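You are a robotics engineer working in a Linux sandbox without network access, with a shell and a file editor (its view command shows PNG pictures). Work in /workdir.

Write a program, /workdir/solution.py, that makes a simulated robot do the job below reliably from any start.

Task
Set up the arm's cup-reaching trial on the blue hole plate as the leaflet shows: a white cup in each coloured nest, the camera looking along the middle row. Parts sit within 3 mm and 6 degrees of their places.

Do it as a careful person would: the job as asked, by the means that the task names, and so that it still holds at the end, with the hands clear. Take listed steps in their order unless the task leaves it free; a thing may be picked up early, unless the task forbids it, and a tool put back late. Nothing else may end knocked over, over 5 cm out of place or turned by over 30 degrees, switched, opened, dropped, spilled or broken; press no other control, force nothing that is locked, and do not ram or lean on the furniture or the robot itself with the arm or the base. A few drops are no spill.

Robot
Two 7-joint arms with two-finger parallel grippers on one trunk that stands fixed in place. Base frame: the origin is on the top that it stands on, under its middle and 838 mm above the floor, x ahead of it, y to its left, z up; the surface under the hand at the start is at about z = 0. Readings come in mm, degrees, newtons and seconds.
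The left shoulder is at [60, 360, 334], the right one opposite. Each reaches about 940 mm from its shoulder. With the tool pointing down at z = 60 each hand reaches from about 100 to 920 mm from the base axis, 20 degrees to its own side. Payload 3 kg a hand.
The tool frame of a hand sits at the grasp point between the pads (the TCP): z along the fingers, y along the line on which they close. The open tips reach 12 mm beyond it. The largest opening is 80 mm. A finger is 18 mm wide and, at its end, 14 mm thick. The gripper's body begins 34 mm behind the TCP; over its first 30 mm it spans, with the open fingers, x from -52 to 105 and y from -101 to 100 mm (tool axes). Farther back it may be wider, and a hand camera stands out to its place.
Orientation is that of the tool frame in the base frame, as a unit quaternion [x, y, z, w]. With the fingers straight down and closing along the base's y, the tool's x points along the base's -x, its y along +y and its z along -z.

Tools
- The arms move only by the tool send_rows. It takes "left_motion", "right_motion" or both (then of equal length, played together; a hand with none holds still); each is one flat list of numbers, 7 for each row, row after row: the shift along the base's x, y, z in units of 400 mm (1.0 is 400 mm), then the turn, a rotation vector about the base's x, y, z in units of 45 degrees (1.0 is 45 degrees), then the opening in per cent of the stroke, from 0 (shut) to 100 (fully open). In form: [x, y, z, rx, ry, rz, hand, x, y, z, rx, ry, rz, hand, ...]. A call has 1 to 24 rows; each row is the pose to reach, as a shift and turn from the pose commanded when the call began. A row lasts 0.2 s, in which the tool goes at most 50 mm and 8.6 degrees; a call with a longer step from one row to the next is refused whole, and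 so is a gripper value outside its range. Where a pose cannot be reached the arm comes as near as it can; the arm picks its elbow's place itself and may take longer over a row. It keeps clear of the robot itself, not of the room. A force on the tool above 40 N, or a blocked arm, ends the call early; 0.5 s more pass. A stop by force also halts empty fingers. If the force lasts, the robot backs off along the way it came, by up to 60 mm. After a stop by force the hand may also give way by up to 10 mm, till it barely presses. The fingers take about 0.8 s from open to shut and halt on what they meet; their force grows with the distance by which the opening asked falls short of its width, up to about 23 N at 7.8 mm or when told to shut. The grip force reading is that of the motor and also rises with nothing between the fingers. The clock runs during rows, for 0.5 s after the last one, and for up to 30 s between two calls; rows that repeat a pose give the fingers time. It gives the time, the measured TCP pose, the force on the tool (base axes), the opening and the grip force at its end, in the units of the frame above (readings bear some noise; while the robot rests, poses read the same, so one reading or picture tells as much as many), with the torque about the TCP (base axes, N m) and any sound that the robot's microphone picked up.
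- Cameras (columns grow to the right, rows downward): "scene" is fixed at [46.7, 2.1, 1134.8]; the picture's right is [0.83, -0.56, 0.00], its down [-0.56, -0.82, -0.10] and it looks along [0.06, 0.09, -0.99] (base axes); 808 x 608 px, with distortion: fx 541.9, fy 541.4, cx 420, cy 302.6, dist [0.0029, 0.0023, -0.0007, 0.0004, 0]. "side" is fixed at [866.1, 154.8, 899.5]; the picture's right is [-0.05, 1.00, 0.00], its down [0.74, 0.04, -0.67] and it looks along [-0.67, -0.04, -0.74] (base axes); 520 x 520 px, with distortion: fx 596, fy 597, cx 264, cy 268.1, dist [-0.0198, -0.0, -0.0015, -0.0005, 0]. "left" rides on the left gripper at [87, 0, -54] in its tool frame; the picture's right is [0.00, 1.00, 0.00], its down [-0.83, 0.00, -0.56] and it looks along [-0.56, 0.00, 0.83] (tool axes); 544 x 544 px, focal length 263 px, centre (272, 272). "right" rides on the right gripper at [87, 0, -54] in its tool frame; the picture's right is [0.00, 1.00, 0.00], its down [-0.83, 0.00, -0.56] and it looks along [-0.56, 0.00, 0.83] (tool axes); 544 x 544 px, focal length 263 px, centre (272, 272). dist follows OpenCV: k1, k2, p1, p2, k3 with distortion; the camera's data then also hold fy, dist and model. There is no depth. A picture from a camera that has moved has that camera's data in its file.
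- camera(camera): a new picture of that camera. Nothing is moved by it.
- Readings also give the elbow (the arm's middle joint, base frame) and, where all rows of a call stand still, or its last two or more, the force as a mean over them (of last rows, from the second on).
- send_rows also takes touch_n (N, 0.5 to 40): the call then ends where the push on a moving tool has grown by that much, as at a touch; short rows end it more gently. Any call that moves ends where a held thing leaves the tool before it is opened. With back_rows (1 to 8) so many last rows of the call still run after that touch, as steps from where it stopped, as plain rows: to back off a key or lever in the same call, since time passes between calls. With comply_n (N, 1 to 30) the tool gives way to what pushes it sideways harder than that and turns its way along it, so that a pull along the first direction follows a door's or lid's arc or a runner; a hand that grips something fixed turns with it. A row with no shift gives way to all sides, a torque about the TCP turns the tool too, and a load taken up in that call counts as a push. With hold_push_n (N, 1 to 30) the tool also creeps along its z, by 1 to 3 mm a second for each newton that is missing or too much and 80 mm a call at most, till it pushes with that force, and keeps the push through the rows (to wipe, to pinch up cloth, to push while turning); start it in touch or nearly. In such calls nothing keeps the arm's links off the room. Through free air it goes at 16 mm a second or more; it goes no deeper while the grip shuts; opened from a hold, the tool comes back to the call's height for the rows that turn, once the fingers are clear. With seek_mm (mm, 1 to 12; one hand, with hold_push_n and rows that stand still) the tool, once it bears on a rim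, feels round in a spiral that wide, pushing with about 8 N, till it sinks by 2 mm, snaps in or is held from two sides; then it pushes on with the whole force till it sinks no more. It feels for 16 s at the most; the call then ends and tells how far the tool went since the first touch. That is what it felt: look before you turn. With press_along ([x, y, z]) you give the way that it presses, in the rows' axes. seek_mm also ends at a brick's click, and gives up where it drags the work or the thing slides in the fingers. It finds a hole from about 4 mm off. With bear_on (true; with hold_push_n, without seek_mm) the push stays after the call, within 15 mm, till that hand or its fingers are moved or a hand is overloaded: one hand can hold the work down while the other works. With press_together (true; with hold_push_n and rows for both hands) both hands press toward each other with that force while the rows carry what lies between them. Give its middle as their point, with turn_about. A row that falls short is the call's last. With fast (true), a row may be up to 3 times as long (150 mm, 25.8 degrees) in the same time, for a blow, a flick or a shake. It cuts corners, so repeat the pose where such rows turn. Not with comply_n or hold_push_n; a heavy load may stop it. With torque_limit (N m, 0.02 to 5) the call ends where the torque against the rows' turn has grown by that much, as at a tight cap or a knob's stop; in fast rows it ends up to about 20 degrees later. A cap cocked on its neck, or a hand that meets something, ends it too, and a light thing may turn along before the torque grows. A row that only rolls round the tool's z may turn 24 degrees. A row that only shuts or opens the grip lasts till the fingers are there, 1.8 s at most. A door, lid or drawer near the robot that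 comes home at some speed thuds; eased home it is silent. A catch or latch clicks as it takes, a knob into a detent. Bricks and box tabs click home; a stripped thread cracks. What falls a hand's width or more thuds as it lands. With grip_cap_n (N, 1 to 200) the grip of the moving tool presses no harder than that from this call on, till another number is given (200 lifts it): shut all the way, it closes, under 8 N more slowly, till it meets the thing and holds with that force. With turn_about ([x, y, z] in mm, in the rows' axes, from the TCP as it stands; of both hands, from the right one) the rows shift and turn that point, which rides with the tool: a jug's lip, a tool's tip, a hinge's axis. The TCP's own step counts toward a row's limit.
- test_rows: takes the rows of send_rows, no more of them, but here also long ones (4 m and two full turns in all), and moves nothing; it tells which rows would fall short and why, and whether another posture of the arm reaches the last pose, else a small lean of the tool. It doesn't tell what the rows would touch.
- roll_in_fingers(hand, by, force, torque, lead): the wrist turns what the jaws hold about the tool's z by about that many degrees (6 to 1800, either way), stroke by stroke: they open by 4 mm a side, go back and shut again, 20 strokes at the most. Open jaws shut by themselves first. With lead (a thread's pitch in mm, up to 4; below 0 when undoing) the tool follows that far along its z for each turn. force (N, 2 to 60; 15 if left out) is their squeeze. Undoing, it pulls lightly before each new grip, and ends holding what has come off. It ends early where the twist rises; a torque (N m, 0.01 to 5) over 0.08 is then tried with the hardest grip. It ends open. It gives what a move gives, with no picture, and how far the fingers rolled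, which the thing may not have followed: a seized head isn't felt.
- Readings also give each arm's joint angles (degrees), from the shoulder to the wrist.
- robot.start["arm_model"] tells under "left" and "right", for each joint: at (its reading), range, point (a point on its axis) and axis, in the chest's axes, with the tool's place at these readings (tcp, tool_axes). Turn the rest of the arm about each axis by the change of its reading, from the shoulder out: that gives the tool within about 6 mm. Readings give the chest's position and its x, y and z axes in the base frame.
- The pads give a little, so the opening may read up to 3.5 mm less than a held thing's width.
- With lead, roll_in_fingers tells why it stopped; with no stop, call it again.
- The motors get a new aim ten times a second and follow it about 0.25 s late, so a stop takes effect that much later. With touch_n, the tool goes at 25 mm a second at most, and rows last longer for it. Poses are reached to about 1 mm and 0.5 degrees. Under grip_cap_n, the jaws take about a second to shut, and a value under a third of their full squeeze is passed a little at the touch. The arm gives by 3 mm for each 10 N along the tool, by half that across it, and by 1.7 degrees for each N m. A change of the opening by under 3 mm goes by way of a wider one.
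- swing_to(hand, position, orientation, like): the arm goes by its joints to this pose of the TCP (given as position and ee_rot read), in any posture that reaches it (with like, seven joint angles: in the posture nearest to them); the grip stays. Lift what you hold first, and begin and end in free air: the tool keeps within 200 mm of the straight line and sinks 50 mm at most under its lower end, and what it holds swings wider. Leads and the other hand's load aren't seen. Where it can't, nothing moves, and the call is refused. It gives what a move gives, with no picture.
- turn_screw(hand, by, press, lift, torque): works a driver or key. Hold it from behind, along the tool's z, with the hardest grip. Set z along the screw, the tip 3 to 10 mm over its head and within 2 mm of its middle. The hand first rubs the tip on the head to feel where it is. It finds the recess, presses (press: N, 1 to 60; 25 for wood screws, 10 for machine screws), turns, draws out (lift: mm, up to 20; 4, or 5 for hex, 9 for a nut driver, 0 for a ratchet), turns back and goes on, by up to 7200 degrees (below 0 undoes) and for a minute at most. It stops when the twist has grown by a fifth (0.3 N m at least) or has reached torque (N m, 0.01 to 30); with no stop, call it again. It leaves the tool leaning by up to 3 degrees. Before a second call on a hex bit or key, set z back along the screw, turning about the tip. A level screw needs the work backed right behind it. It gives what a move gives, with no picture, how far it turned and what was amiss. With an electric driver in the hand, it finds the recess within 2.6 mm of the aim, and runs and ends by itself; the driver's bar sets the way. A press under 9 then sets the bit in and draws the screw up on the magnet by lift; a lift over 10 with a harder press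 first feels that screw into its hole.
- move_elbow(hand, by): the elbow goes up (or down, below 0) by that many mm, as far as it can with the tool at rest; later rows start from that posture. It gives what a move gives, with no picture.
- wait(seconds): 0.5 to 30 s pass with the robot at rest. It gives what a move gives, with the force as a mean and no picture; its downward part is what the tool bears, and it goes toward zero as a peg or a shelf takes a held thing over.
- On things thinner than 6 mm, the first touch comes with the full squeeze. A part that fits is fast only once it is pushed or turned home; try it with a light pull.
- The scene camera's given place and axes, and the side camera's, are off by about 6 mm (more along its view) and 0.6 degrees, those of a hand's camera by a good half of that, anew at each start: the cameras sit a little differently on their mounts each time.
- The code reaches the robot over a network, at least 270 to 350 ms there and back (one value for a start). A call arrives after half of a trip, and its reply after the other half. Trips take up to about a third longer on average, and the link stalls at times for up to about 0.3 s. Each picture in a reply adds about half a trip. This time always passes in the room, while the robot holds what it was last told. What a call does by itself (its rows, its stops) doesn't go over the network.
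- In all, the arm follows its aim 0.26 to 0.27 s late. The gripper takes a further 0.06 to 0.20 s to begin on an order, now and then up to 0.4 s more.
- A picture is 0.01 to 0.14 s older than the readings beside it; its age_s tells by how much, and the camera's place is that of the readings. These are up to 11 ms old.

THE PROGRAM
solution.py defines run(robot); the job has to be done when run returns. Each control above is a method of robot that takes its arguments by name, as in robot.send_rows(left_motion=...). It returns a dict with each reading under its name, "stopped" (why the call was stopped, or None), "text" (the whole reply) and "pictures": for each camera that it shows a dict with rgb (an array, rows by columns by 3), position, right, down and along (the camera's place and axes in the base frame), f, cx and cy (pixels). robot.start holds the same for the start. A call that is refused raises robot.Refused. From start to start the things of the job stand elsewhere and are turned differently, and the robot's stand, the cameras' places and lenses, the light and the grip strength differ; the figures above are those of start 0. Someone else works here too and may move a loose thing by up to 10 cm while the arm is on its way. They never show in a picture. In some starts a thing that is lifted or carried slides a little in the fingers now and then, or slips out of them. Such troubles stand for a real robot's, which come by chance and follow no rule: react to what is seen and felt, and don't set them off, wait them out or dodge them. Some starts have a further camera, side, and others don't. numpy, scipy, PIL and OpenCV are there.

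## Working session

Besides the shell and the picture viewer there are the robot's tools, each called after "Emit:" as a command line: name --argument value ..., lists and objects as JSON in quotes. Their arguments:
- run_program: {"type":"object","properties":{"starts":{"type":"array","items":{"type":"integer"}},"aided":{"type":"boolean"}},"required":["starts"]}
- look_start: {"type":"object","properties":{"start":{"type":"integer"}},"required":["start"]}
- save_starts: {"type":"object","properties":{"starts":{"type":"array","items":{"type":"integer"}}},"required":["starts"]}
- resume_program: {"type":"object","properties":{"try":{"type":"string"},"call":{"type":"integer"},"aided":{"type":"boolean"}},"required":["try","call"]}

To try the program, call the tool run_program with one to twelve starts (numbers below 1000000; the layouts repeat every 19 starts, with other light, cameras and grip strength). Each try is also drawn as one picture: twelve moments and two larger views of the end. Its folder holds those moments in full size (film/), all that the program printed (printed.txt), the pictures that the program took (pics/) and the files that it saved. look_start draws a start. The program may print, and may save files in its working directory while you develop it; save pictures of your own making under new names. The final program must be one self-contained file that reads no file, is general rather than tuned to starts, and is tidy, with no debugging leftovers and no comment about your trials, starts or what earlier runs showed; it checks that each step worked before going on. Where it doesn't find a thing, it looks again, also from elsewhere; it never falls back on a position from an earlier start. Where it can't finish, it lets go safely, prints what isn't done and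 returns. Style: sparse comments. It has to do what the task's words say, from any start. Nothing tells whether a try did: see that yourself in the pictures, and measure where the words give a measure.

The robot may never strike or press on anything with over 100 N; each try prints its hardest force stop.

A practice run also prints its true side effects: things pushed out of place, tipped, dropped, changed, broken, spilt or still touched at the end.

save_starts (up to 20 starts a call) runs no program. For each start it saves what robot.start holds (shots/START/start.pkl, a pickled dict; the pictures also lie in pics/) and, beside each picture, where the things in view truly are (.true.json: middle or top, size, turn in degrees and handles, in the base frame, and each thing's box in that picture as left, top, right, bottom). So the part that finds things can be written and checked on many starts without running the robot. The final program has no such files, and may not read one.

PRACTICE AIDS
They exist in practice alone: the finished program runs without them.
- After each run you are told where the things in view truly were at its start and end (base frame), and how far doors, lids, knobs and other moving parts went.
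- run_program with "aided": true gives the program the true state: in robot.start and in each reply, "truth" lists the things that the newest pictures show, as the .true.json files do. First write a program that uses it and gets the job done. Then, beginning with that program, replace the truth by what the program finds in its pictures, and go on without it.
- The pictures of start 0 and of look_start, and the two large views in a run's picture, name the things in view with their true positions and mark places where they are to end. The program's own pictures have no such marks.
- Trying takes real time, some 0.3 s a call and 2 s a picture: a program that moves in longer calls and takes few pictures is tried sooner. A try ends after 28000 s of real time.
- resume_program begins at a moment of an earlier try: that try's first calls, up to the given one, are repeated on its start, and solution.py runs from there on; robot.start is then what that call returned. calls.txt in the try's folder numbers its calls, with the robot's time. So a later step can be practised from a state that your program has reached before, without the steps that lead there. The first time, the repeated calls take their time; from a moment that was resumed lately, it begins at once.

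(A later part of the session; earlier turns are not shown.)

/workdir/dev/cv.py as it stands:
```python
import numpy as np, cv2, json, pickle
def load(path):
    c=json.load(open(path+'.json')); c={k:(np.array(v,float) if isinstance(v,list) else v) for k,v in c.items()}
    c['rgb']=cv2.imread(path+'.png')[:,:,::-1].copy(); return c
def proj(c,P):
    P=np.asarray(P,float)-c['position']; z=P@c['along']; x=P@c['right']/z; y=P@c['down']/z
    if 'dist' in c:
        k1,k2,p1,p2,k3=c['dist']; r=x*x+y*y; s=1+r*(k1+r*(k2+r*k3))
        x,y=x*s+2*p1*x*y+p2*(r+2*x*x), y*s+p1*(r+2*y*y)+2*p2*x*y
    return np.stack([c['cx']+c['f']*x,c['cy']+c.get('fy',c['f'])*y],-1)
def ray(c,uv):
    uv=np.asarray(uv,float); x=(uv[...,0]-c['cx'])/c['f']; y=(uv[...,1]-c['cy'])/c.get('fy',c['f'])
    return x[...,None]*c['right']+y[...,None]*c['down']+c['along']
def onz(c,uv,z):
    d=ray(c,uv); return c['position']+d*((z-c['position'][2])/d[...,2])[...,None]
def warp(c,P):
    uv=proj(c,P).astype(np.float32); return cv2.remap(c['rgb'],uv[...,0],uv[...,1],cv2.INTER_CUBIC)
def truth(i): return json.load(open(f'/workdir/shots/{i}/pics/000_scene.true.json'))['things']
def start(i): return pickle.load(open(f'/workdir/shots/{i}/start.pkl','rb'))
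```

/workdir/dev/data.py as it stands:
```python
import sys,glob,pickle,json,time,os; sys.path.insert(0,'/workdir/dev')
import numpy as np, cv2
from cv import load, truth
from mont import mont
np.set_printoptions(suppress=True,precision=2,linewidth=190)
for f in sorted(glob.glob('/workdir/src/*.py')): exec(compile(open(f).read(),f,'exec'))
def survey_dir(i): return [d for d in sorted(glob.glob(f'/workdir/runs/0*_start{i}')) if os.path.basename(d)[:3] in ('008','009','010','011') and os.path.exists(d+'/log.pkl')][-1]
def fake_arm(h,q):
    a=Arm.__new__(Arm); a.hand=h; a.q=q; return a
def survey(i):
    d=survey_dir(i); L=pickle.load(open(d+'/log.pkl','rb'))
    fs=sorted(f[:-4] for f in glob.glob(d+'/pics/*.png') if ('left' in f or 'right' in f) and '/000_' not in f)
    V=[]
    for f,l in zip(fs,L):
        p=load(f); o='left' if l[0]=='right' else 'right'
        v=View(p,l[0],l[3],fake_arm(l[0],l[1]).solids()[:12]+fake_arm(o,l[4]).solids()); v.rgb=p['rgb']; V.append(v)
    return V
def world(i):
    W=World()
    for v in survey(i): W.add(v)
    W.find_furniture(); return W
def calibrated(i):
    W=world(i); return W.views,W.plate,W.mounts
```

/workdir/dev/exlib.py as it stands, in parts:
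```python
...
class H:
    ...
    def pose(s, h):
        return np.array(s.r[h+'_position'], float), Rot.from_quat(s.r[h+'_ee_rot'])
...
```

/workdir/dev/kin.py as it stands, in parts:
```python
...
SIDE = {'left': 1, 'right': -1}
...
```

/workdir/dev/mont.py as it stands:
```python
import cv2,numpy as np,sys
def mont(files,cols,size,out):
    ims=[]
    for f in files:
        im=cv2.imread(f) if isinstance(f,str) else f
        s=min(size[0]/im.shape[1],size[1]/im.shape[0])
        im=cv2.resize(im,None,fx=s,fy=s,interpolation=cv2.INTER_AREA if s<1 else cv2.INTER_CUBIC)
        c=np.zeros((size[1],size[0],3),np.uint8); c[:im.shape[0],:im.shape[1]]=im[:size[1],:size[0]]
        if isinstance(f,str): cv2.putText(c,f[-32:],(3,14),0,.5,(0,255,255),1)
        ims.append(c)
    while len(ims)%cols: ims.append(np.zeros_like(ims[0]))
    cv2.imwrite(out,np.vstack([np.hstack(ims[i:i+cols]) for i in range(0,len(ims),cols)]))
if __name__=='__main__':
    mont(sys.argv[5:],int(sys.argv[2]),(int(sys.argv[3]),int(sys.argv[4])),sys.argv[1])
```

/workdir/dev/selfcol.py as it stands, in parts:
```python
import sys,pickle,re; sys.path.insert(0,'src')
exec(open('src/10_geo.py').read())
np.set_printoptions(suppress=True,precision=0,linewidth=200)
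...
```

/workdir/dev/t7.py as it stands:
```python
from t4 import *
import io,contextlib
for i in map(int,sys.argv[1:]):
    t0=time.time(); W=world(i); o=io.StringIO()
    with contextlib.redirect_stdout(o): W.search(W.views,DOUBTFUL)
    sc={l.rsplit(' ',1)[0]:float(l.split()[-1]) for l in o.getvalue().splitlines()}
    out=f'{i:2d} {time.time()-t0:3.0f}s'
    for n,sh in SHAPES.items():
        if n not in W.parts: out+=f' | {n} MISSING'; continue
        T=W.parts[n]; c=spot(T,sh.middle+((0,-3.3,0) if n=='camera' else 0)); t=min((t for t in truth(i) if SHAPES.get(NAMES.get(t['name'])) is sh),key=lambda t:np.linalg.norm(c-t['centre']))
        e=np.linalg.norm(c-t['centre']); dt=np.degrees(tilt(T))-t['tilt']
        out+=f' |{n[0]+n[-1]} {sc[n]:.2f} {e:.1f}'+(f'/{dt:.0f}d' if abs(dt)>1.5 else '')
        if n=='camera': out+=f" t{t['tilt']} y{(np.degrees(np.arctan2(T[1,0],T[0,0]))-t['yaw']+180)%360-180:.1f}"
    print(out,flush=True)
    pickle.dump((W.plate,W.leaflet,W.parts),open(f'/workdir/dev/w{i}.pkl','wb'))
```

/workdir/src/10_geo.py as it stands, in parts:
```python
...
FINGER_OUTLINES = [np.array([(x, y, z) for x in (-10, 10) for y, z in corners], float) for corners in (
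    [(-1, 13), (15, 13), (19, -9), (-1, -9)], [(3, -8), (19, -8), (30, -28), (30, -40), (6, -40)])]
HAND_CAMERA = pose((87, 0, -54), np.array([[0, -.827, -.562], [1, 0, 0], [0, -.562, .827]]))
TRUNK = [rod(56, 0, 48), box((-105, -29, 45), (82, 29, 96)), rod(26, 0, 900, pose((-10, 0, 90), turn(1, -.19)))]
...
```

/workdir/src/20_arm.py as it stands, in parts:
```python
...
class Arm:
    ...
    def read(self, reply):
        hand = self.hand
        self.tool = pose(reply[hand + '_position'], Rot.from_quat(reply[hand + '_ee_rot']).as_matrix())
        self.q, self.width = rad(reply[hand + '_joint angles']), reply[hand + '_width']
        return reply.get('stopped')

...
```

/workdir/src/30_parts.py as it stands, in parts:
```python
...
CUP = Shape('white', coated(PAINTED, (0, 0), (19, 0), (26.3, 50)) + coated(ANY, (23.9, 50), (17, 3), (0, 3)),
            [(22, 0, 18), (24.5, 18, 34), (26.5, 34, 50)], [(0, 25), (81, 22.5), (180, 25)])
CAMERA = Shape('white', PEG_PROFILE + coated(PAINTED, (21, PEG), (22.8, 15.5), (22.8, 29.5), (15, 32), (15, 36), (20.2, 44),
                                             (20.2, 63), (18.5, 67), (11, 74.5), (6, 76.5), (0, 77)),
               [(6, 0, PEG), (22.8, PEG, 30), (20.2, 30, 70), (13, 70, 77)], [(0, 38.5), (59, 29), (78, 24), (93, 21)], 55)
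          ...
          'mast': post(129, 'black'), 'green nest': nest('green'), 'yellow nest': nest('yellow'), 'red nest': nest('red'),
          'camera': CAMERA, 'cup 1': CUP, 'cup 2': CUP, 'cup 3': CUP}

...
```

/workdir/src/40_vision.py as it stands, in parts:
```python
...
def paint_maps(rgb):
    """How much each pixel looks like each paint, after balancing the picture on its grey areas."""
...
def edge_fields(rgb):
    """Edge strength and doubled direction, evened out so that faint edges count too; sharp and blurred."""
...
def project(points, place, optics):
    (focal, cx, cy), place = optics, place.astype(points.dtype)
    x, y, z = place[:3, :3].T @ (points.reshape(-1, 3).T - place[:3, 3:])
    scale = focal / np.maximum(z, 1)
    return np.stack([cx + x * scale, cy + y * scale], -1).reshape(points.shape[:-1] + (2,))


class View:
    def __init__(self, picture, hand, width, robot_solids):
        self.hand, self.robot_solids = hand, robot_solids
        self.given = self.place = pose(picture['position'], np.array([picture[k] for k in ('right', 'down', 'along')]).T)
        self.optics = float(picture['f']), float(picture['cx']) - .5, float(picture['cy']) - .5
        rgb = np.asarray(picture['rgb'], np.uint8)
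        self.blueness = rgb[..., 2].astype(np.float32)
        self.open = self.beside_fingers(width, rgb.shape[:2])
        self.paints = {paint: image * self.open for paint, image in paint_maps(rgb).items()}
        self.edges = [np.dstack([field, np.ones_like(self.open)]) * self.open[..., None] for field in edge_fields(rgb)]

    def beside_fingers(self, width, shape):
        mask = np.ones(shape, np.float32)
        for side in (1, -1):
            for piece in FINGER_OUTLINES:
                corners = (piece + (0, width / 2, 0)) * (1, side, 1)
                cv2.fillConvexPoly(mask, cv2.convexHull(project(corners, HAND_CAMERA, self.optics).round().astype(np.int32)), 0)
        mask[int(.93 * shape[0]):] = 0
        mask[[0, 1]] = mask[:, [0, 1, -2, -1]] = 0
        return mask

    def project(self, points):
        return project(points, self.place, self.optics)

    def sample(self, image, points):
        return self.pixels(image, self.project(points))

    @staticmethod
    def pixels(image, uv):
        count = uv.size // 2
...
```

Emit:
run_program --starts '[10,11,12,13,14,15,16,17,18]' --aided true

```text
start 10: the program ran to its end; ended at 43 s after 25 calls; force stops 0; side effects: none; picture: runs/012_start10/film.png
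truly, at the start (base frame, mm): short post middle [180.0, -39.0, 13.0], turned 87.0 degrees; red cup nest middle [264.0, 168.0, 14.0], turned -158.0 degrees; white trial cup middle [250.0, 320.0, 25.0], turned -159.0 degrees; medium post middle [235.0, -289.0, 35.0], turned -1.0 degrees; yellow cup nest middle [126.0, 72.0, 15.0], turned -46.0 degrees; white trial cup middle [402.0, 330.0, 25.0], turned 23.0 degrees; tall post middle [447.0, -63.0, 13.0], turned -96.0 degrees; green cup nest middle [141.0, -110.0, 15.0], turned 164.0 degrees; white trial cup middle [374.0, 187.0, 25.0], turned -63.0 degrees; camera mast middle [415.0, -215.0, 69.0], turned -90.0 degrees; white trial camera middle [517.0, 367.0, 39.0], turned 123.0 degrees; leaflet middle [616.0, -64.0, 133.0], turned -81.0 degrees; tester lid clamp middle [121.0, 632.0, -21.0], turned to 90.0 degrees (shut 0.0, open 90.0)
truly, at the end (base frame, mm): short post middle [180.0, -39.0, 13.0], turned 87.0 degrees; red cup nest middle [264.0, 168.0, 14.0], turned -158.0 degrees; white trial cup middle [250.0, 320.0, 25.0], turned -159.0 degrees; medium post middle [235.0, -289.0, 35.0], turned -1.0 degrees; yellow cup nest middle [126.0, 72.0, 15.0], turned -46.0 degrees; white trial cup middle [402.0, 330.0, 25.0], turned 23.0 degrees; tall post middle [447.0, -63.0, 13.0], turned -96.0 degrees; green cup nest middle [141.0, -110.0, 15.0], turned 164.0 degrees; white trial cup middle [374.0, 187.0, 25.0], turned -63.0 degrees; camera mast middle [415.0, -215.0, 69.0], turned -90.0 degrees; white trial camera middle [517.0, 367.0, 39.0], turned 123.0 degrees
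truly, parts that move: tester lid clamp turns from 0 (shut) to 90 (open) degrees: 90 at the start, 90 to 90 on the way, 90 at the end

start 11: the program ran to its end; ended at 40 s after 25 calls; force stops 0; side effects: none; picture: runs/012_start11/film.png
truly, at the start (base frame, mm): short post middle [448.0, -105.0, 22.0], turned 76.0 degrees; red cup nest middle [427.0, 127.0, 15.0], turned -61.0 degrees; white trial cup middle [243.0, 306.0, 25.0], turned -5.0 degrees; medium post middle [277.0, -285.0, 35.0], turned 46.0 degrees; yellow cup nest middle [339.0, 177.0, 14.0], turned 73.0 degrees; white trial cup middle [348.0, 285.0, 25.0], turned -36.0 degrees; tall post middle [176.0, -72.0, 47.0], turned -14.0 degrees; green cup nest middle [108.0, 79.0, 15.0], turned 90.0 degrees; white trial cup middle [475.0, 331.0, 25.0], turned -113.0 degrees; camera mast middle [415.0, -215.0, 69.0], turned -90.0 degrees; white trial camera middle [179.0, 128.0, 21.0], turned -86.0 degrees; leaflet middle [605.0, -8.0, 133.0], turned -86.0 degrees
truly, at the end (base frame, mm): short post middle [448.0, -105.0, 22.0], turned 76.0 degrees; red cup nest middle [427.0, 127.0, 15.0], turned -61.0 degrees; white trial cup middle [243.0, 306.0, 25.0], turned -5.0 degrees; medium post middle [277.0, -285.0, 35.0], turned 46.0 degrees; yellow cup nest middle [339.0, 177.0, 14.0], turned 73.0 degrees; white trial cup middle [348.0, 285.0, 25.0], turned -36.0 degrees; tall post middle [176.0, -72.0, 47.0], turned -14.0 degrees; green cup nest middle [108.0, 79.0, 15.0], turned 90.0 degrees; white trial cup middle [475.0, 331.0, 25.0], turned -113.0 degrees; camera mast middle [415.0, -215.0, 69.0], turned -90.0 degrees; white trial camera middle [179.0, 128.0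, 21.0], turned -86.0 degrees
truly, parts that move: tester lid clamp turns from 0 (shut) to 90 (open) degrees: 90 at the start, 90 to 90 on the way, 90 at the end

start 12: the program ran to its end; ended at 46 s after 25 calls; force stops 0; side effects: none; picture: runs/012_start12/film.png
truly, at the start (base frame, mm): short post middle [223.0, -250.0, 22.0], turned -136.0 degrees; red cup nest middle [199.0, -17.0, 15.0], turned -158.0 degrees; white trial cup middle [383.0, 347.0, 25.0], turned 108.0 degrees; medium post middle [70.0, 48.0, 35.0], turned 31.0 degrees; yellow cup nest middle [95.0, 196.0, 15.0], turned -68.0 degrees; white trial cup middle [152.0, 78.0, 25.0], turned 133.0 degrees; tall post middle [439.0, -123.0, 47.0], turned -87.0 degrees; green cup nest middle [266.0, 167.0, 14.0], turned 26.0 degrees; white trial cup middle [504.0, 272.0, 25.0], turned 139.0 degrees; camera mast middle [415.0, -215.0, 69.0], turned -90.0 degrees; white trial camera middle [277.0, 314.0, 39.0], turned -5.0 degrees; leaflet middle [597.0, -30.0, 133.0], turned -85.0 degrees; camera lead middle [802.0, 521.0, 19.0]; cell camera head middle [877.0, 431.0, 123.0], turned to 0.0 degrees (shut -90.0, open 90.0); cell camera lens middle [898.0, 406.0, 132.0], turned to -0.1 degrees (shut -15.0, open 60.0); cell camera middle [876.0, 452.0, 87.0], turned -90.0 degrees
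truly, at the end (base frame, mm): short post middle [223.0, -250.0, 22.0], turned -136.0 degrees; red cup nest middle [199.0, -17.0, 15.0], turned -158.0 degrees; white trial cup middle [383.0, 347.0, 25.0], turned 108.0 degrees; medium post middle [70.0, 48.0, 35.0], turned 31.0 degrees; yellow cup nest middle [95.0, 196.0, 15.0], turned -68.0 degrees; white trial cup middle [152.0, 78.0, 25.0], turned 133.0 degrees; tall post middle [439.0, -123.0, 47.0], turned -87.0 degrees; green cup nest middle [266.0, 167.0, 14.0], turned 26.0 degrees; white trial cup middle [504.0, 272.0, 25.0], turned 139.0 degrees; camera mast middle [415.0, -215.0, 69.0], turned -90.0 degrees; white trial camera middle [277.0, 314.0, 39.0], turned -5.0 degrees
truly, parts that move: cell camera head turns from -90 (shut) to 90 (open) degrees: 0 at the start, 0 to 0 on the way, 0 at the end; cell camera lens turns from -15 (shut) to 60 (open) degrees: -0.1 at the start, -0.1 to -0.1 on the way, -0.1 at the end; tester lid clamp turns from 0 (shut) to 90 (open) degrees: 90 at the start, 90 to 90 on the way, 90 at the end

start 13: the program ran to its end; ended at 43 s after 25 calls; force stops 0; side effects: none; picture: runs/012_start13/film.png
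truly, at the start (base frame, mm): short post middle [164.0, -265.0, 22.0], turned 15.0 degrees; red cup nest middle [311.0, 199.0, 14.0], turned 104.0 degrees; white trial cup middle [229.0, 347.0, 25.0], turned 69.0 degrees; medium post middle [445.0, 75.0, 35.0], turned 21.0 degrees; yellow cup nest middle [161.0, 52.0, 15.0], turned -52.0 degrees; white trial cup middle [110.0, 229.0, 25.0], turned 169.0 degrees; tall post middle [177.0, -19.0, 13.0], turned -97.0 degrees; green cup nest middle [155.0, -124.0, 15.0], turned 27.0 degrees; white trial cup middle [470.0, 329.0, 25.0], turned 165.0 degrees; camera mast middle [415.0, -215.0, 69.0], turned -90.0 degrees; white trial camera middle [421.0, 139.0, 39.0], turned 164.0 degrees; leaflet middle [585.0, -42.0, 133.0], turned -89.0 degrees
truly, at the end (base frame, mm): short post middle [164.0, -265.0, 22.0], turned 15.0 degrees; red cup nest middle [311.0, 199.0, 14.0], turned 104.0 degrees; white trial cup middle [229.0, 347.0, 25.0], turned 69.0 degrees; medium post middle [445.0, 75.0, 35.0], turned 21.0 degrees; yellow cup nest middle [161.0, 52.0, 15.0], turned -52.0 degrees; white trial cup middle [110.0, 229.0, 25.0], turned 169.0 degrees; tall post middle [177.0, -19.0, 13.0], turned -97.0 degrees; green cup nest middle [155.0, -124.0, 15.0], turned 27.0 degrees; white trial cup middle [470.0, 329.0, 25.0], turned 165.0 degrees; camera mast middle [415.0, -215.0, 69.0], turned -90.0 degrees; white trial camera middle [421.0, 139.0, 39.0], turned 164.0 degrees
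truly, parts that move: tester lid clamp turns from 0 (shut) to 90 (open) degrees: 90 at the start, 90 to 90 on the way, 90 at the end

start 14: the program ran to its end; ended at 43 s after 24 calls; force stops 0; side effects: none; picture: runs/012_start14/film.png
truly, at the start (base frame, mm): short post middle [441.0, 61.0, 22.0], turned 174.0 degrees; red cup nest middle [425.0, -62.0, 15.0], turned 34.0 degrees; white trial cup middle [418.0, 356.0, 25.0], turned 94.0 degrees; medium post middle [187.0, -33.0, 35.0], turned -177.0 degrees; yellow cup nest middle [263.0, 305.0, 15.0], turned -112.0 degrees; white trial cup middle [332.0, 388.0, 25.0], turned -179.0 degrees; tall post middle [449.0, -327.0, 47.0], turned -143.0 degrees; green cup nest middle [132.0, -131.0, 15.0], turned -156.0 degrees; white trial cup middle [48.0, 205.0, 25.0], turned -9.0 degrees; camera mast middle [415.0, -215.0, 69.0], turned -90.0 degrees; white trial camera middle [263.0, 168.0, 39.0], turned -58.0 degrees; leaflet middle [579.0, 10.0, 133.0], turned -90.0 degrees; cell camera head middle [877.0, 431.0, 123.0], turned to 0.0 degrees (shut -90.0, open 90.0)
truly, at the end (base frame, mm): short post middle [441.0, 61.0, 22.0], turned 174.0 degrees; red cup nest middle [425.0, -62.0, 15.0], turned 34.0 degrees; white trial cup middle [418.0, 356.0, 25.0], turned 94.0 degrees; medium post middle [187.0, -33.0, 35.0], turned -177.0 degrees; yellow cup nest middle [263.0, 305.0, 15.0], turned -112.0 degrees; white trial cup middle [332.0, 388.0, 25.0], turned -179.0 degrees; tall post middle [449.0, -327.0, 47.0], turned -143.0 degrees; green cup nest middle [132.0, -131.0, 15.0], turned -156.0 degrees; white trial cup middle [48.0, 205.0, 25.0], turned -9.0 degrees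; camera mast middle [415.0, -215.0, 69.0], turned -90.0 degrees; white trial camera middle [263.0, 168.0, 39.0], turned -58.0 degrees
truly, parts that move: cell camera head turns from -90 (shut) to 90 (open) degrees: 0 at the start, 0 to 0 on the way, 0 at the end; tester lid clamp turns from 0 (shut) to 90 (open) degrees: 90 at the start, 90 to 90 on the way, 90 at the end

start 15: the program ran to its end; ended at 43 s after 25 calls; force stops 0; side effects: none; picture: runs/012_start15/film.png
truly, at the start (base frame, mm): short post middle [236.0, -269.0, 22.0], turned 74.0 degrees; red cup nest middle [160.0, -21.0, 15.0], turned 171.0 degrees; white trial cup middle [254.0, 321.0, 25.0], turned -80.0 degrees; medium post middle [75.0, -41.0, 35.0], turned -62.0 degrees; yellow cup nest middle [419.0, 279.0, 14.0], turned -168.0 degrees; white trial cup middle [425.0, 72.0, 25.0], turned 94.0 degrees; tall post middle [448.0, -106.0, 47.0], turned 81.0 degrees; green cup nest middle [254.0, 189.0, 15.0], turned -7.0 degrees; white trial cup middle [103.0, 95.0, 25.0], turned 118.0 degrees; camera mast middle [415.0, -215.0, 69.0], turned -90.0 degrees; white trial camera middle [171.0, 78.0, 24.0], turned 90.0 degrees; leaflet middle [606.0, -25.0, 133.0], turned -85.0 degrees; cell camera head middle [877.0, 431.0, 123.0], turned to 0.0 degrees (shut -90.0, open 90.0); camera lead middle [802.0, 521.0, 19.0]; cell camera lens middle [898.0, 405.0, 132.0], turned to -0.1 degrees (shut -15.0, open 60.0); cell camera middle [876.0, 451.0, 87.0], turned -90.0 degrees
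truly, at the end (base frame, mm): short post middle [236.0, -269.0, 22.0], turned 74.0 degrees; red cup nest middle [160.0, -21.0, 15.0], turned 171.0 degrees; white trial cup middle [254.0, 321.0, 25.0], turned -80.0 degrees; medium post middle [75.0, -41.0, 35.0], turned -62.0 degrees; yellow cup nest middle [419.0, 279.0, 14.0], turned -168.0 degrees; white trial cup middle [425.0, 72.0, 25.0], turned 94.0 degrees; tall post middle [448.0, -106.0, 47.0], turned 81.0 degrees; green cup nest middle [254.0, 189.0, 15.0], turned -7.0 degrees; white trial cup middle [103.0, 95.0, 25.0], turned 118.0 degrees; camera mast middle [415.0, -215.0, 69.0], turned -90.0 degrees; white trial camera middle [171.0, 78.0, 24.0], turned 90.0 degrees
truly, parts that move: cell camera head turns from -90 (shut) to 90 (open) degrees: 0 at the start, 0 to 0 on the way, 0 at the end; cell camera lens turns from -15 (shut) to 60 (open) degrees: -0.1 at the start, -0.1 to -0.1 on the way, -0.1 at the end; tester lid clamp turns from 0 (shut) to 90 (open) degrees: 90 at the start, 90 to 90 on the way, 90 at the end

start 16: the program ran to its end; ended at 42 s after 26 calls; force stops 0; side effects: none; picture: runs/012_start16/film.png
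truly, at the start (base frame, mm): short post middle [263.0, -139.0, 22.0], turned 125.0 degrees; red cup nest middle [175.0, -117.0, 15.0], turned -129.0 degrees; white trial cup middle [104.0, 83.0, 25.0], turned -151.0 degrees; medium post middle [448.0, -277.0, 35.0], turned -162.0 degrees; yellow cup nest middle [409.0, 174.0, 14.0], turned 92.0 degrees; white trial cup middle [84.0, 209.0, 25.0], turned -65.0 degrees; tall post middle [450.0, -66.0, 13.0], turned 87.0 degrees; green cup nest middle [500.0, 304.0, 15.0], turned -116.0 degrees; white trial cup middle [382.0, 334.0, 25.0], turned -97.0 degrees; camera mast middle [415.0, -215.0, 69.0], turned -90.0 degrees; white trial camera middle [233.0, 311.0, 23.0], turned -8.0 degrees; leaflet middle [621.0, -49.0, 133.0], turned -98.0 degrees; cell camera head middle [877.0, 431.0, 123.0], turned to 0.0 degrees (shut -90.0, open 90.0); cell camera lens middle [898.0, 405.0, 132.0], turned to -0.1 degrees (shut -15.0, open 60.0); camera lead middle [802.0, 521.0, 19.0]; cell camera middle [876.0, 451.0, 87.0], turned -90.0 degrees
truly, at the end (base frame, mm): short post middle [263.0, -139.0, 22.0], turned 125.0 degrees; red cup nest middle [175.0, -117.0, 15.0], turned -129.0 degrees; white trial cup middle [104.0, 83.0, 25.0], turned -151.0 degrees; medium post middle [448.0, -277.0, 35.0], turned -162.0 degrees; yellow cup nest middle [409.0, 174.0, 14.0], turned 92.0 degrees; white trial cup middle [84.0, 209.0, 25.0], turned -65.0 degrees; tall post middle [450.0, -66.0, 13.0], turned 87.0 degrees; green cup nest middle [500.0, 304.0, 15.0], turned -116.0 degrees; white trial cup middle [382.0, 334.0, 25.0], turned -97.0 degrees; camera mast middle [415.0, -215.0, 69.0], turned -90.0 degrees; white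 trial camera middle [233.0, 311.0, 23.0], turned -8.0 degrees
truly, parts that move: cell camera head turns from -90 (shut) to 90 (open) degrees: 0 at the start, 0 to 0 on the way, 0 at the end; cell camera lens turns from -15 (shut) to 60 (open) degrees: -0.1 at the start, -0.1 to -0.1 on the way, -0.1 at the end; tester lid clamp turns from 0 (shut) to 90 (open) degrees: 90 at the start, 90 to 90 on the way, 90 at the end

start 17: the program ran to its end; ended at 39 s after 24 calls; force stops 0; side effects: none; picture: runs/012_start17/film.png
truly, at the start (base frame, mm): short post middle [116.0, -60.0, 22.0], turned 61.0 degrees; red cup nest middle [413.0, 312.0, 15.0], turned -129.0 degrees; white trial cup middle [272.0, 317.0, 25.0], turned -38.0 degrees; medium post middle [443.0, -155.0, 35.0], turned -67.0 degrees; yellow cup nest middle [387.0, 399.0, 15.0], turned 156.0 degrees; white trial cup middle [117.0, 43.0, 25.0], turned 178.0 degrees; tall post middle [356.0, -159.0, 47.0], turned -15.0 degrees; green cup nest middle [418.0, 35.0, 14.0], turned 164.0 degrees; white trial cup middle [503.0, 313.0, 25.0], turned 150.0 degrees; camera mast middle [415.0, -215.0, 69.0], turned -90.0 degrees; white trial camera middle [418.0, 159.0, 24.0], turned 175.0 degrees; leaflet middle [618.0, -44.0, 133.0], turned -98.0 degrees
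truly, at the end (base frame, mm): short post middle [116.0, -60.0, 22.0], turned 61.0 degrees; red cup nest middle [413.0, 312.0, 15.0], turned -129.0 degrees; white trial cup middle [272.0, 317.0, 25.0], turned -38.0 degrees; medium post middle [443.0, -155.0, 35.0], turned -67.0 degrees; yellow cup nest middle [387.0, 399.0, 15.0], turned 156.0 degrees; white trial cup middle [117.0, 43.0, 25.0], turned 178.0 degrees; tall post middle [356.0, -159.0, 47.0], turned -15.0 degrees; green cup nest middle [418.0, 35.0, 14.0], turned 164.0 degrees; white trial cup middle [503.0, 313.0, 25.0], turned 150.0 degrees; camera mast middle [415.0, -215.0, 69.0], turned -90.0 degrees; white trial camera middle [418.0, 159.0, 24.0], turned 175.0 degrees
truly, parts that move: tester lid clamp turns from 0 (shut) to 90 (open) degrees: 90 at the start, 90 to 90 on the way, 90 at the end

start 18: the program ran to its end; ended at 40 s after 24 calls; force stops 0; side effects: none; picture: runs/012_start18/film.png
truly, at the start (base frame, mm): short post middle [165.0, -211.0, 22.0], turned -98.0 degrees; red cup nest middle [412.0, 96.0, 14.0], turned -88.0 degrees; white trial cup middle [127.0, 202.0, 25.0], turned 77.0 degrees; medium post middle [100.0, 16.0, 35.0], turned 178.0 degrees; yellow cup nest middle [207.0, 185.0, 14.0], turned -90.0 degrees; white trial cup middle [177.0, 421.0, 25.0], turned -18.0 degrees; tall post middle [414.0, -114.0, 47.0], turned -66.0 degrees; green cup nest middle [429.0, 197.0, 15.0], turned 74.0 degrees; white trial cup middle [463.0, 445.0, 25.0], turned 72.0 degrees; camera mast middle [415.0, -165.0, 69.0], turned -90.0 degrees; white trial camera middle [299.0, 360.0, 39.0], turned -96.0 degrees; leaflet middle [616.0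, -18.0, 133.0], turned -99.0 degrees; cell camera head middle [877.0, 481.0, 123.0], turned to 0.0 degrees (shut -90.0, open 90.0); camera lead middle [802.0, 571.0, 19.0]
truly, at the end (base frame, mm): short post middle [165.0, -211.0, 22.0], turned -98.0 degrees; red cup nest middle [412.0, 96.0, 14.0], turned -88.0 degrees; white trial cup middle [127.0, 202.0, 25.0], turned 77.0 degrees; medium post middle [100.0, 16.0, 35.0], turned 178.0 degrees; yellow cup nest middle [207.0, 185.0, 14.0], turned -90.0 degrees; white trial cup middle [177.0, 421.0, 25.0], turned -18.0 degrees; tall post middle [414.0, -114.0, 47.0], turned -66.0 degrees; green cup nest middle [429.0, 197.0, 15.0], turned 74.0 degrees; white trial cup middle [463.0, 445.0, 25.0], turned 72.0 degrees; camera mast middle [415.0, -165.0, 69.0], turned -90.0 degrees; white trial camera middle [299.0, 360.0, 39.0], turned -96.0 degrees
truly, parts that move: cell camera head turns from -90 (shut) to 90 (open) degrees: 0 at the start, 0 to 0 on the way, 0 at the end
```

```bash
cd /workdir; mkdir -p data; for i in $(seq 0 18); do d=$(ls -d runs/01[12]_start$i); mkdir -p data/$i; cp $d/log.pkl data/$i/; mkdir -p data/$i/pics; cp $(ls $d/pics/* | grep -v '/000_' | grep -v true) data/$i/pics/; done; du -sh data; ls data/7/pics; sed -i "s#^def survey_dir.*#def survey_dir(i): return f'/workdir/data/{i}'#" dev/data.py
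python3 dev/mont.py dev/m1.png 4 440 440 data/8/pics/*.png
```

```text
74M	data
009_right.json
009_right.png
011_right.json
011_right.png
014_right.json
014_right.png
016_right.json
016_right.png
020_left.json
020_left.png
023_left.json
023_left.png
025_left.json
025_left.png
028_left.json
028_left.png
030_left.json
030_left.png
033_scene.json
033_scene.png
```

View /workdir/dev/m1.png

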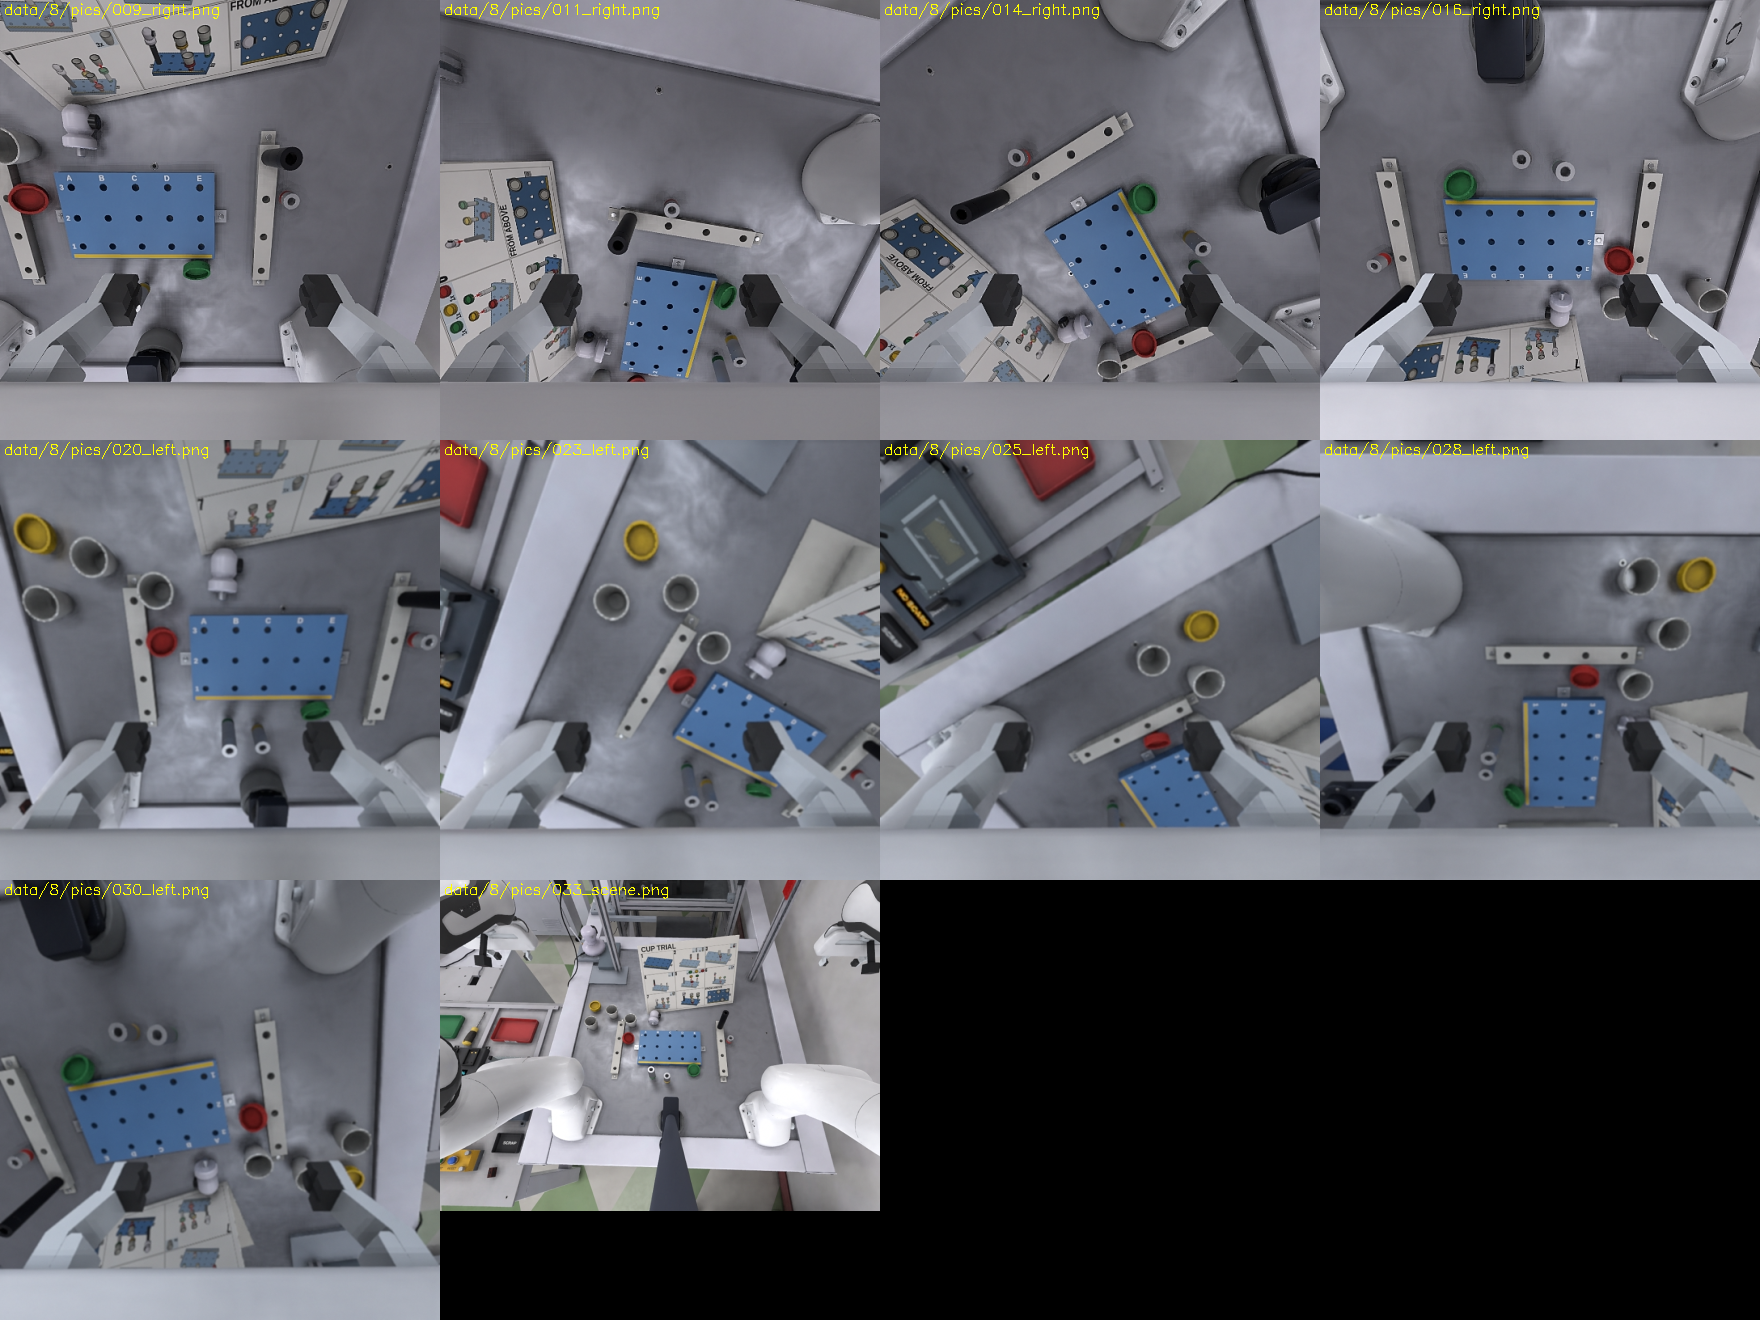

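```bash
cd /workdir; export OMP_NUM_THREADS=1 OPENBLAS_NUM_THREADS=1; cat > dev/t11.py <<'E'
from data import *
ims=[]
for i in range(19):
    s=pickle.load(open(f'shots/{i}/start.pkl','rb')); o=f'{i}'
    for h in SIDE:
        p=s['pictures'][h]; T=pose(s[h+'_position'],Rot.from_quat(s[h+'_ee_rot']).as_matrix()); v=View(p,h,80,[])
        M=np.linalg.inv(T)@v.given
        g=p['rgb'][400:,230:310].astype(float).mean((1,2)); 
        o+=f" {h} f{p['f']:.0f} {p['rgb'].shape[:2]} {M[:3,3]} {M[:3,2]} edge {400+np.abs(np.diff(g)).argmax()} pred {project(np.array([[20,0,-34.]]),HAND_CAMERA,v.optics)[0,1]:.0f}"
    print(o)
E
python3 dev/t11.py
```

```text
0 left f263 (544, 544) [ 87.2   0.  -53.6] [-0.56 -0.    0.83] edge 401 pred 486 right f263 (544, 544) [ 86.2   0.3 -53.8] [-0.56 -0.    0.83] edge 462 pred 486
1 left f263 (544, 544) [ 86.9  -0.3 -53.8] [-0.56  0.    0.83] edge 500 pred 486 right f263 (544, 544) [ 86.6   0.2 -53.7] [-0.56  0.    0.83] edge 476 pred 486
2 left f263 (544, 544) [ 86.9  -0.5 -53.7] [-0.56  0.    0.83] edge 442 pred 486 right f263 (544, 544) [ 86.5   0.3 -54. ] [-0.56 -0.    0.83] edge 511 pred 486
3 left f263 (544, 544) [ 86.9  -0.3 -53.8] [-0.56 -0.    0.83] edge 428 pred 486 right f263 (544, 544) [ 86.2   0.  -53.8] [-0.56 -0.    0.83] edge 461 pred 486
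4 left f263 (544, 544) [ 86.6  -0.6 -54. ] [-0.56  0.    0.83] edge 405 pred 486 right f263 (544, 544) [ 86.6   0.5 -53.7] [-0.56  0.    0.83] edge 485 pred 486
5 left f263 (544, 544) [ 86.8   0.1 -53.8] [-0.56 -0.    0.83] edge 408 pred 486 right f263 (544, 544) [ 86.1   0.1 -54. ] [-0.56 -0.    0.83] edge 427 pred 486
6 left f263 (544, 544) [ 86.7  -0.1 -53.8] [-0.56 -0.    0.83] edge 439 pred 486 right f263 (544, 544) [ 86.7   0.1 -53.9] [-0.56 -0.    0.83] edge 452 pred 486
7 left f263 (544, 544) [ 86.5   0.5 -54.1] [-0.56 -0.    0.83] edge 455 pred 486 right f263 (544, 544) [ 86.7  -0.5 -53.9] [-0.56 -0.    0.83] edge 478 pred 486
8 left f263 (544, 544) [ 86.3  -0.3 -53.9] [-0.56 -0.    0.83] edge 422 pred 486 right f263 (544, 544) [ 87.1   0.4 -53.8] [-0.56 -0.    0.83] edge 441 pred 486
9 left f263 (544, 544) [ 86.6  -0.4 -53.7] [-0.56 -0.    0.83] edge 429 pred 486 right f263 (544, 544) [ 87.    0.3 -54.2] [-0.56 -0.    0.83] edge 511 pred 486
10 left f263 (544, 544) [ 87.   -0.2 -53.9] [-0.56 -0.    0.83] edge 433 pred 486 right f263 (544, 544) [ 86.4   0.5 -53.6] [-0.56 -0.    0.83] edge 501 pred 486
11 left f263 (544, 544) [ 86.7   0.7 -53.6] [-0.56  0.    0.83] edge 436 pred 486 right f263 (544, 544) [ 86.3  -0.3 -53.9] [-0.56  0.    0.83] edge 503 pred 486
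12 left f263 (544, 544) [ 86.9   0.4 -53.9] [-0.56  0.    0.83] edge 502 pred 486 right f263 (544, 544) [ 86.1   0.  -54.2] [-0.56 -0.    0.83] edge 478 pred 486
13 left f263 (544, 544) [ 87.    0.3 -53.8] [-0.56 -0.    0.83] edge 403 pred 486 right f263 (544, 544) [ 86.3  -0.3 -54. ] [-0.56 -0.    0.83] edge 500 pred 486
14 left f263 (544, 544) [ 86.5   0.1 -53.7] [-0.56  0.    0.83] edge 478 pred 486 right f263 (544, 544) [ 87.   -0.1 -54.1] [-0.56  0.    0.83] edge 489 pred 486
15 left f263 (544, 544) [ 86.   -0.2 -53.9] [-0.56 -0.    0.83] edge 472 pred 486 right f263 (544, 544) [ 86.8  -0.2 -53.9] [-0.56 -0.    0.83] edge 441 pred 486
16 left f263 (544, 544) [ 86.3   0.4 -53.7] [-0.56  0.    0.83] edge 470 pred 486 right f263 (544, 544) [ 86.8  -0.4 -54.2] [-0.56  0.    0.83] edge 479 pred 486
17 left f263 (544, 544) [ 86.8   0.3 -53.9] [-0.56 -0.    0.83] edge 479 pred 486 right f263 (544, 544) [ 86.6  -0.1 -53.9] [-0.56  0.    0.83] edge 504 pred 486
18 left f263 (544, 544) [ 86.7   0.5 -53.7] [-0.56  0.    0.83] edge 428 pred 486 right f263 (544, 544) [ 86.4   0.1 -54. ] [-0.56  0.    0.83] edge 533 pred 486
```

```bash
cd /workdir; export OMP_NUM_THREADS=1 OPENBLAS_NUM_THREADS=1; python3 - <<'E'
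import re
s=open('src/40_vision.py').read()
old=s[s.index('class View:'):s.index('    def project(self, points):')]
new='''class View:
    def __init__(self, picture, hand, width, mount, robot_solids):
        self.hand, self.robot_solids = hand, robot_solids
        self.given = pose(picture['position'], np.array([picture[k] for k in ('right', 'down', 'along')]).T)
        self.place = self.given @ mount
        self.optics = float(picture['f']), float(picture['cx']) - .5, float(picture['cy']) - .5
        rgb = np.asarray(picture['rgb'], np.uint8)
        self.blueness = rgb[..., 2].astype(np.float32)
        self.open = self.beside_hand(width, mount, rgb.shape[:2])
        self.paints = {paint: image * self.open for paint, image in paint_maps(rgb).items()}
        self.edges = [np.dstack([field, np.ones_like(self.open)]) * self.open[..., None] for field in edge_fields(rgb)]

    def beside_hand(self, width, mount, shape):
        mask = np.ones(shape, np.float32)
        pieces = [(piece + (0, width / 2, 0)) * (1, side, 1) for piece in FINGER_OUTLINES for side in (1, -1)]
        for corners in pieces + [PALM_OUTLINE]:
            hull = cv2.convexHull(project(corners, HAND_CAMERA @ mount, self.optics).round().astype(np.int32))
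            cv2.fillConvexPoly(mask, hull, 0)
        mask[[0, 1, -1]] = mask[:, [0, 1, -2, -1]] = 0
        return mask

'''
s=s.replace(old,new); open('src/40_vision.py','w').write(s)
s=open('src/10_geo.py').read()
s=s.replace("HAND_CAMERA =","PALM_OUTLINE = np.array([(20, y, z) for y in (-110, 110) for z in (-30, -60)], float)\nHAND_CAMERA =",1); open('src/10_geo.py','w').write(s)
s=open('dev/data.py').read()
s=s.replace("View(p,l[0],l[3],","View(p,l[0],l[3],np.eye(4),"); open('dev/data.py','w').write(s)
s=open('src/30_parts.py').read()
s=s.replace("""          'camera': CAMERA, 'cup 1': CUP, 'cup 2': CUP, 'cup 3': CUP}""","""          'cup 1': CUP, 'cup 2': CUP, 'cup 3': CUP, 'camera': CAMERA}"""); open('src/30_parts.py','w').write(s)
E
(python3 dev/t7.py 0 2 4 6 8 10 12 14 16 18 > /tmp/a.txt 2>&1 &) ; python3 dev/t7.py 1 3 5 7 9 11 13 15 17 >/tmp/b.txt 2>&1; sleep 35; sort -n /tmp/a.txt /tmp/b.txt
```

```text
 0  32s |tt 0.59 1.4 |mt 0.39 0.6 |st 0.61 0.3 |mt 0.80 0.6 |gt 0.65 1.0 |yt 0.63 0.9/3d |rt 0.70 1.2 |c1 0.52 0.5 |c2 0.51 0.2 |c3 0.51 0.8 |ca 0.46 0.8 t0 y0.0
 1  30s |tt 0.64 1.1 |mt 0.44 0.5 |st 0.50 0.2 |mt 0.73 0.9 |gt 0.65 0.7 |yt 0.68 1.3 |rt 0.71 0.8 |c1 0.60 1.3 |c2 0.62 1.8 |c3 0.54 1.4 |ca 0.45 0.8 t0 y0.5
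 2  39s |tt 0.41 0.7 |mt 0.37 0.8 |st 0.49 0.4 |mt 0.74 0.7 |gt 0.68 1.0 |yt 0.65 1.4/3d |rt 0.72 0.6 |c1 0.56 1.2 |c2 0.53 1.2 |c3 0.50 0.8 |ca 0.43 0.7 t0 y-0.5
 3  33s |tt 0.50 0.3 |mt 0.46 1.1 |st 0.47 0.8 |mt 0.76 0.5 |gt 0.64 0.6/2d |yt 0.57 1.2 |rt 0.70 1.0 |c1 0.57 0.8 |c2 0.51 1.4 |c3 0.49 1.0 |ca 0.43 0.5 t0 y0.5
 4  21s |tt 0.42 1.3 |mt 0.44 1.3 |st 0.53 0.9 |mt 0.75 1.3 |gt 0.58 0.8 |yt 0.70 1.2 |rt 0.65 1.0 |c1 0.54 0.9 |c2 0.47 0.8 |c3 0.47 0.6 |ca 0.60 0.6 t0 y0.5
 5  26s |tt 0.41 0.7 |mt 0.42 1.1 |st 0.39 0.7 |mt 0.69 1.0 |gt 0.65 1.3 |yt 0.66 0.8 |rt 0.68 0.9 |c1 0.62 1.4 |c2 0.59 1.3 |c3 0.54 0.7 |ca 0.51 0.8 t0 y0.5
 6  24s |tt 0.46 0.4 |mt 0.54 0.8 |st 0.49 0.6 |mt 0.78 0.7 |gt 0.63 0.7 |yt 0.70 0.6 |rt 0.72 0.6 |c1 0.53 0.5 |c2 0.51 0.7 |c3 0.48 0.8 |ca 0.50 0.7 t0 y0.5
 7  31s |tt 0.49 0.7 |mt 0.54 0.8 |st 0.56 0.8 |mt 0.77 0.7 |gt 0.63 0.7/2d |yt 0.71 0.6 |rt 0.73 0.5 |c1 0.48 1.0 |c2 0.48 1.2 |c3 0.47 196.2/81d |ca 0.40 7.1 t78 y175.9
 8  27s |tt 0.45 0.5 |mt 0.40 0.8 |st 0.48 0.3 |mt 0.75 0.6 |gt 0.58 0.5/2d |yt 0.73 1.2 |rt 0.64 0.9/2d |c1 0.50 0.2 |c2 0.47 0.4 |c3 0.45 0.4 |ca 0.34 1.1/-2d t93 y-15.9
 9  22s |tt 0.46 0.4 |mt 0.53 0.7 |st 0.52 0.3 |mt 0.79 0.8 |gt 0.66 0.8 |yt 0.61 1.0 |rt 0.72 0.7 |c1 0.56 1.1 |c2 0.53 0.6 |c3 0.50 0.1 |ca 0.46 1.0/2d t59 y0.0
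10  22s |tt 0.46 0.4 |mt 0.46 0.5 |st 0.38 0.3/2d |mt 0.75 0.7 |gt 0.65 0.8 |yt 0.67 1.3 |rt 0.66 1.2 |c1 0.61 1.5 |c2 0.59 1.2 |c3 0.54 1.1 |ca 0.58 1.0 t0 y-0.1
11  20s |tt 0.54 0.8 |mt 0.47 0.7 |st 0.59 1.1 |mt 0.79 0.6 |gt 0.70 1.2 |yt 0.64 1.5 |rt 0.75 1.1 |c1 0.56 0.9 |c2 0.52 1.0 |c3 0.47 0.9 |ca 0.51 0.7/-2d t93 y-4.2
12  25s |tt 0.56 1.1 |mt 0.41 1.2 |st 0.39 0.9 |mt 0.76 0.9 |gt 0.63 0.4/3d |yt 0.68 1.0 |rt 0.72 1.0 |c1 0.52 2.1 |c2 0.46 1.0 |c3 0.45 0.8 |ca 0.54 1.0 t0 y0.5
13  21s |tt 0.47 1.0 |mt 0.54 0.6 |st 0.48 0.4 |mt 0.74 0.8 |gt 0.68 1.2 |yt 0.69 0.5 |rt 0.63 0.8/2d |c1 0.62 0.4 |c2 0.51 1.2 |c3 0.50 0.5 |ca 0.49 0.5 t0 y0.0
14  24s |tt 0.67 0.7 |mt 0.49 0.8 |st 0.64 0.7 |mt 0.74 0.6 |gt 0.65 0.7 |yt 0.68 1.5 |rt 0.71 0.6 |c1 0.54 1.6 |c2 0.53 1.3 |c3 0.43 0.9 |ca 0.46 1.1 t0 y0.5
15  30s |tt 0.49 1.1 |mt 0.47 0.7 |st 0.39 0.7 |mt 0.75 0.8 |gt 0.65 0.6 |yt 0.66 0.7 |rt 0.73 0.9 |c1 0.54 0.3 |c2 0.50 0.5 |c3 0.45 320.7/80d |ca 0.37 0.9/-2d t93 y0.6
16  21s |tt 0.46 0.5 |mt 0.46 0.8 |st 0.45 0.5 |mt 0.68 0.6 |gt 0.68 0.9 |yt 0.61 0.6 |rt 0.70 1.2 |c1 0.60 1.0 |c2 0.48 1.1 |c3 0.48 1.1 |ca 0.46 0.7 t93 y3.1
17  26s |tt 0.50 0.9 |mt 0.49 1.1 |st 0.41 0.3 |mt 0.72 1.0 |gt 0.59 0.7 |yt 0.64 0.8 |rt 0.69 1.0 |c1 0.57 1.6 |c2 0.49 0.3 |c3 0.47 1.2 |ca 0.41 1.5/-3d t93 y0.8
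18  24s |tt 0.43 1.0 |mt 0.45 0.8 |st 0.50 0.8 |mt 0.75 0.5 |gt 0.71 1.5 |yt 0.61 0.8 |rt 0.66 0.7 |c1 0.52 1.7 |c2 0.51 1.2 |c3 0.43 2.2 |ca 0.48 1.2 t0 y-0.5
```

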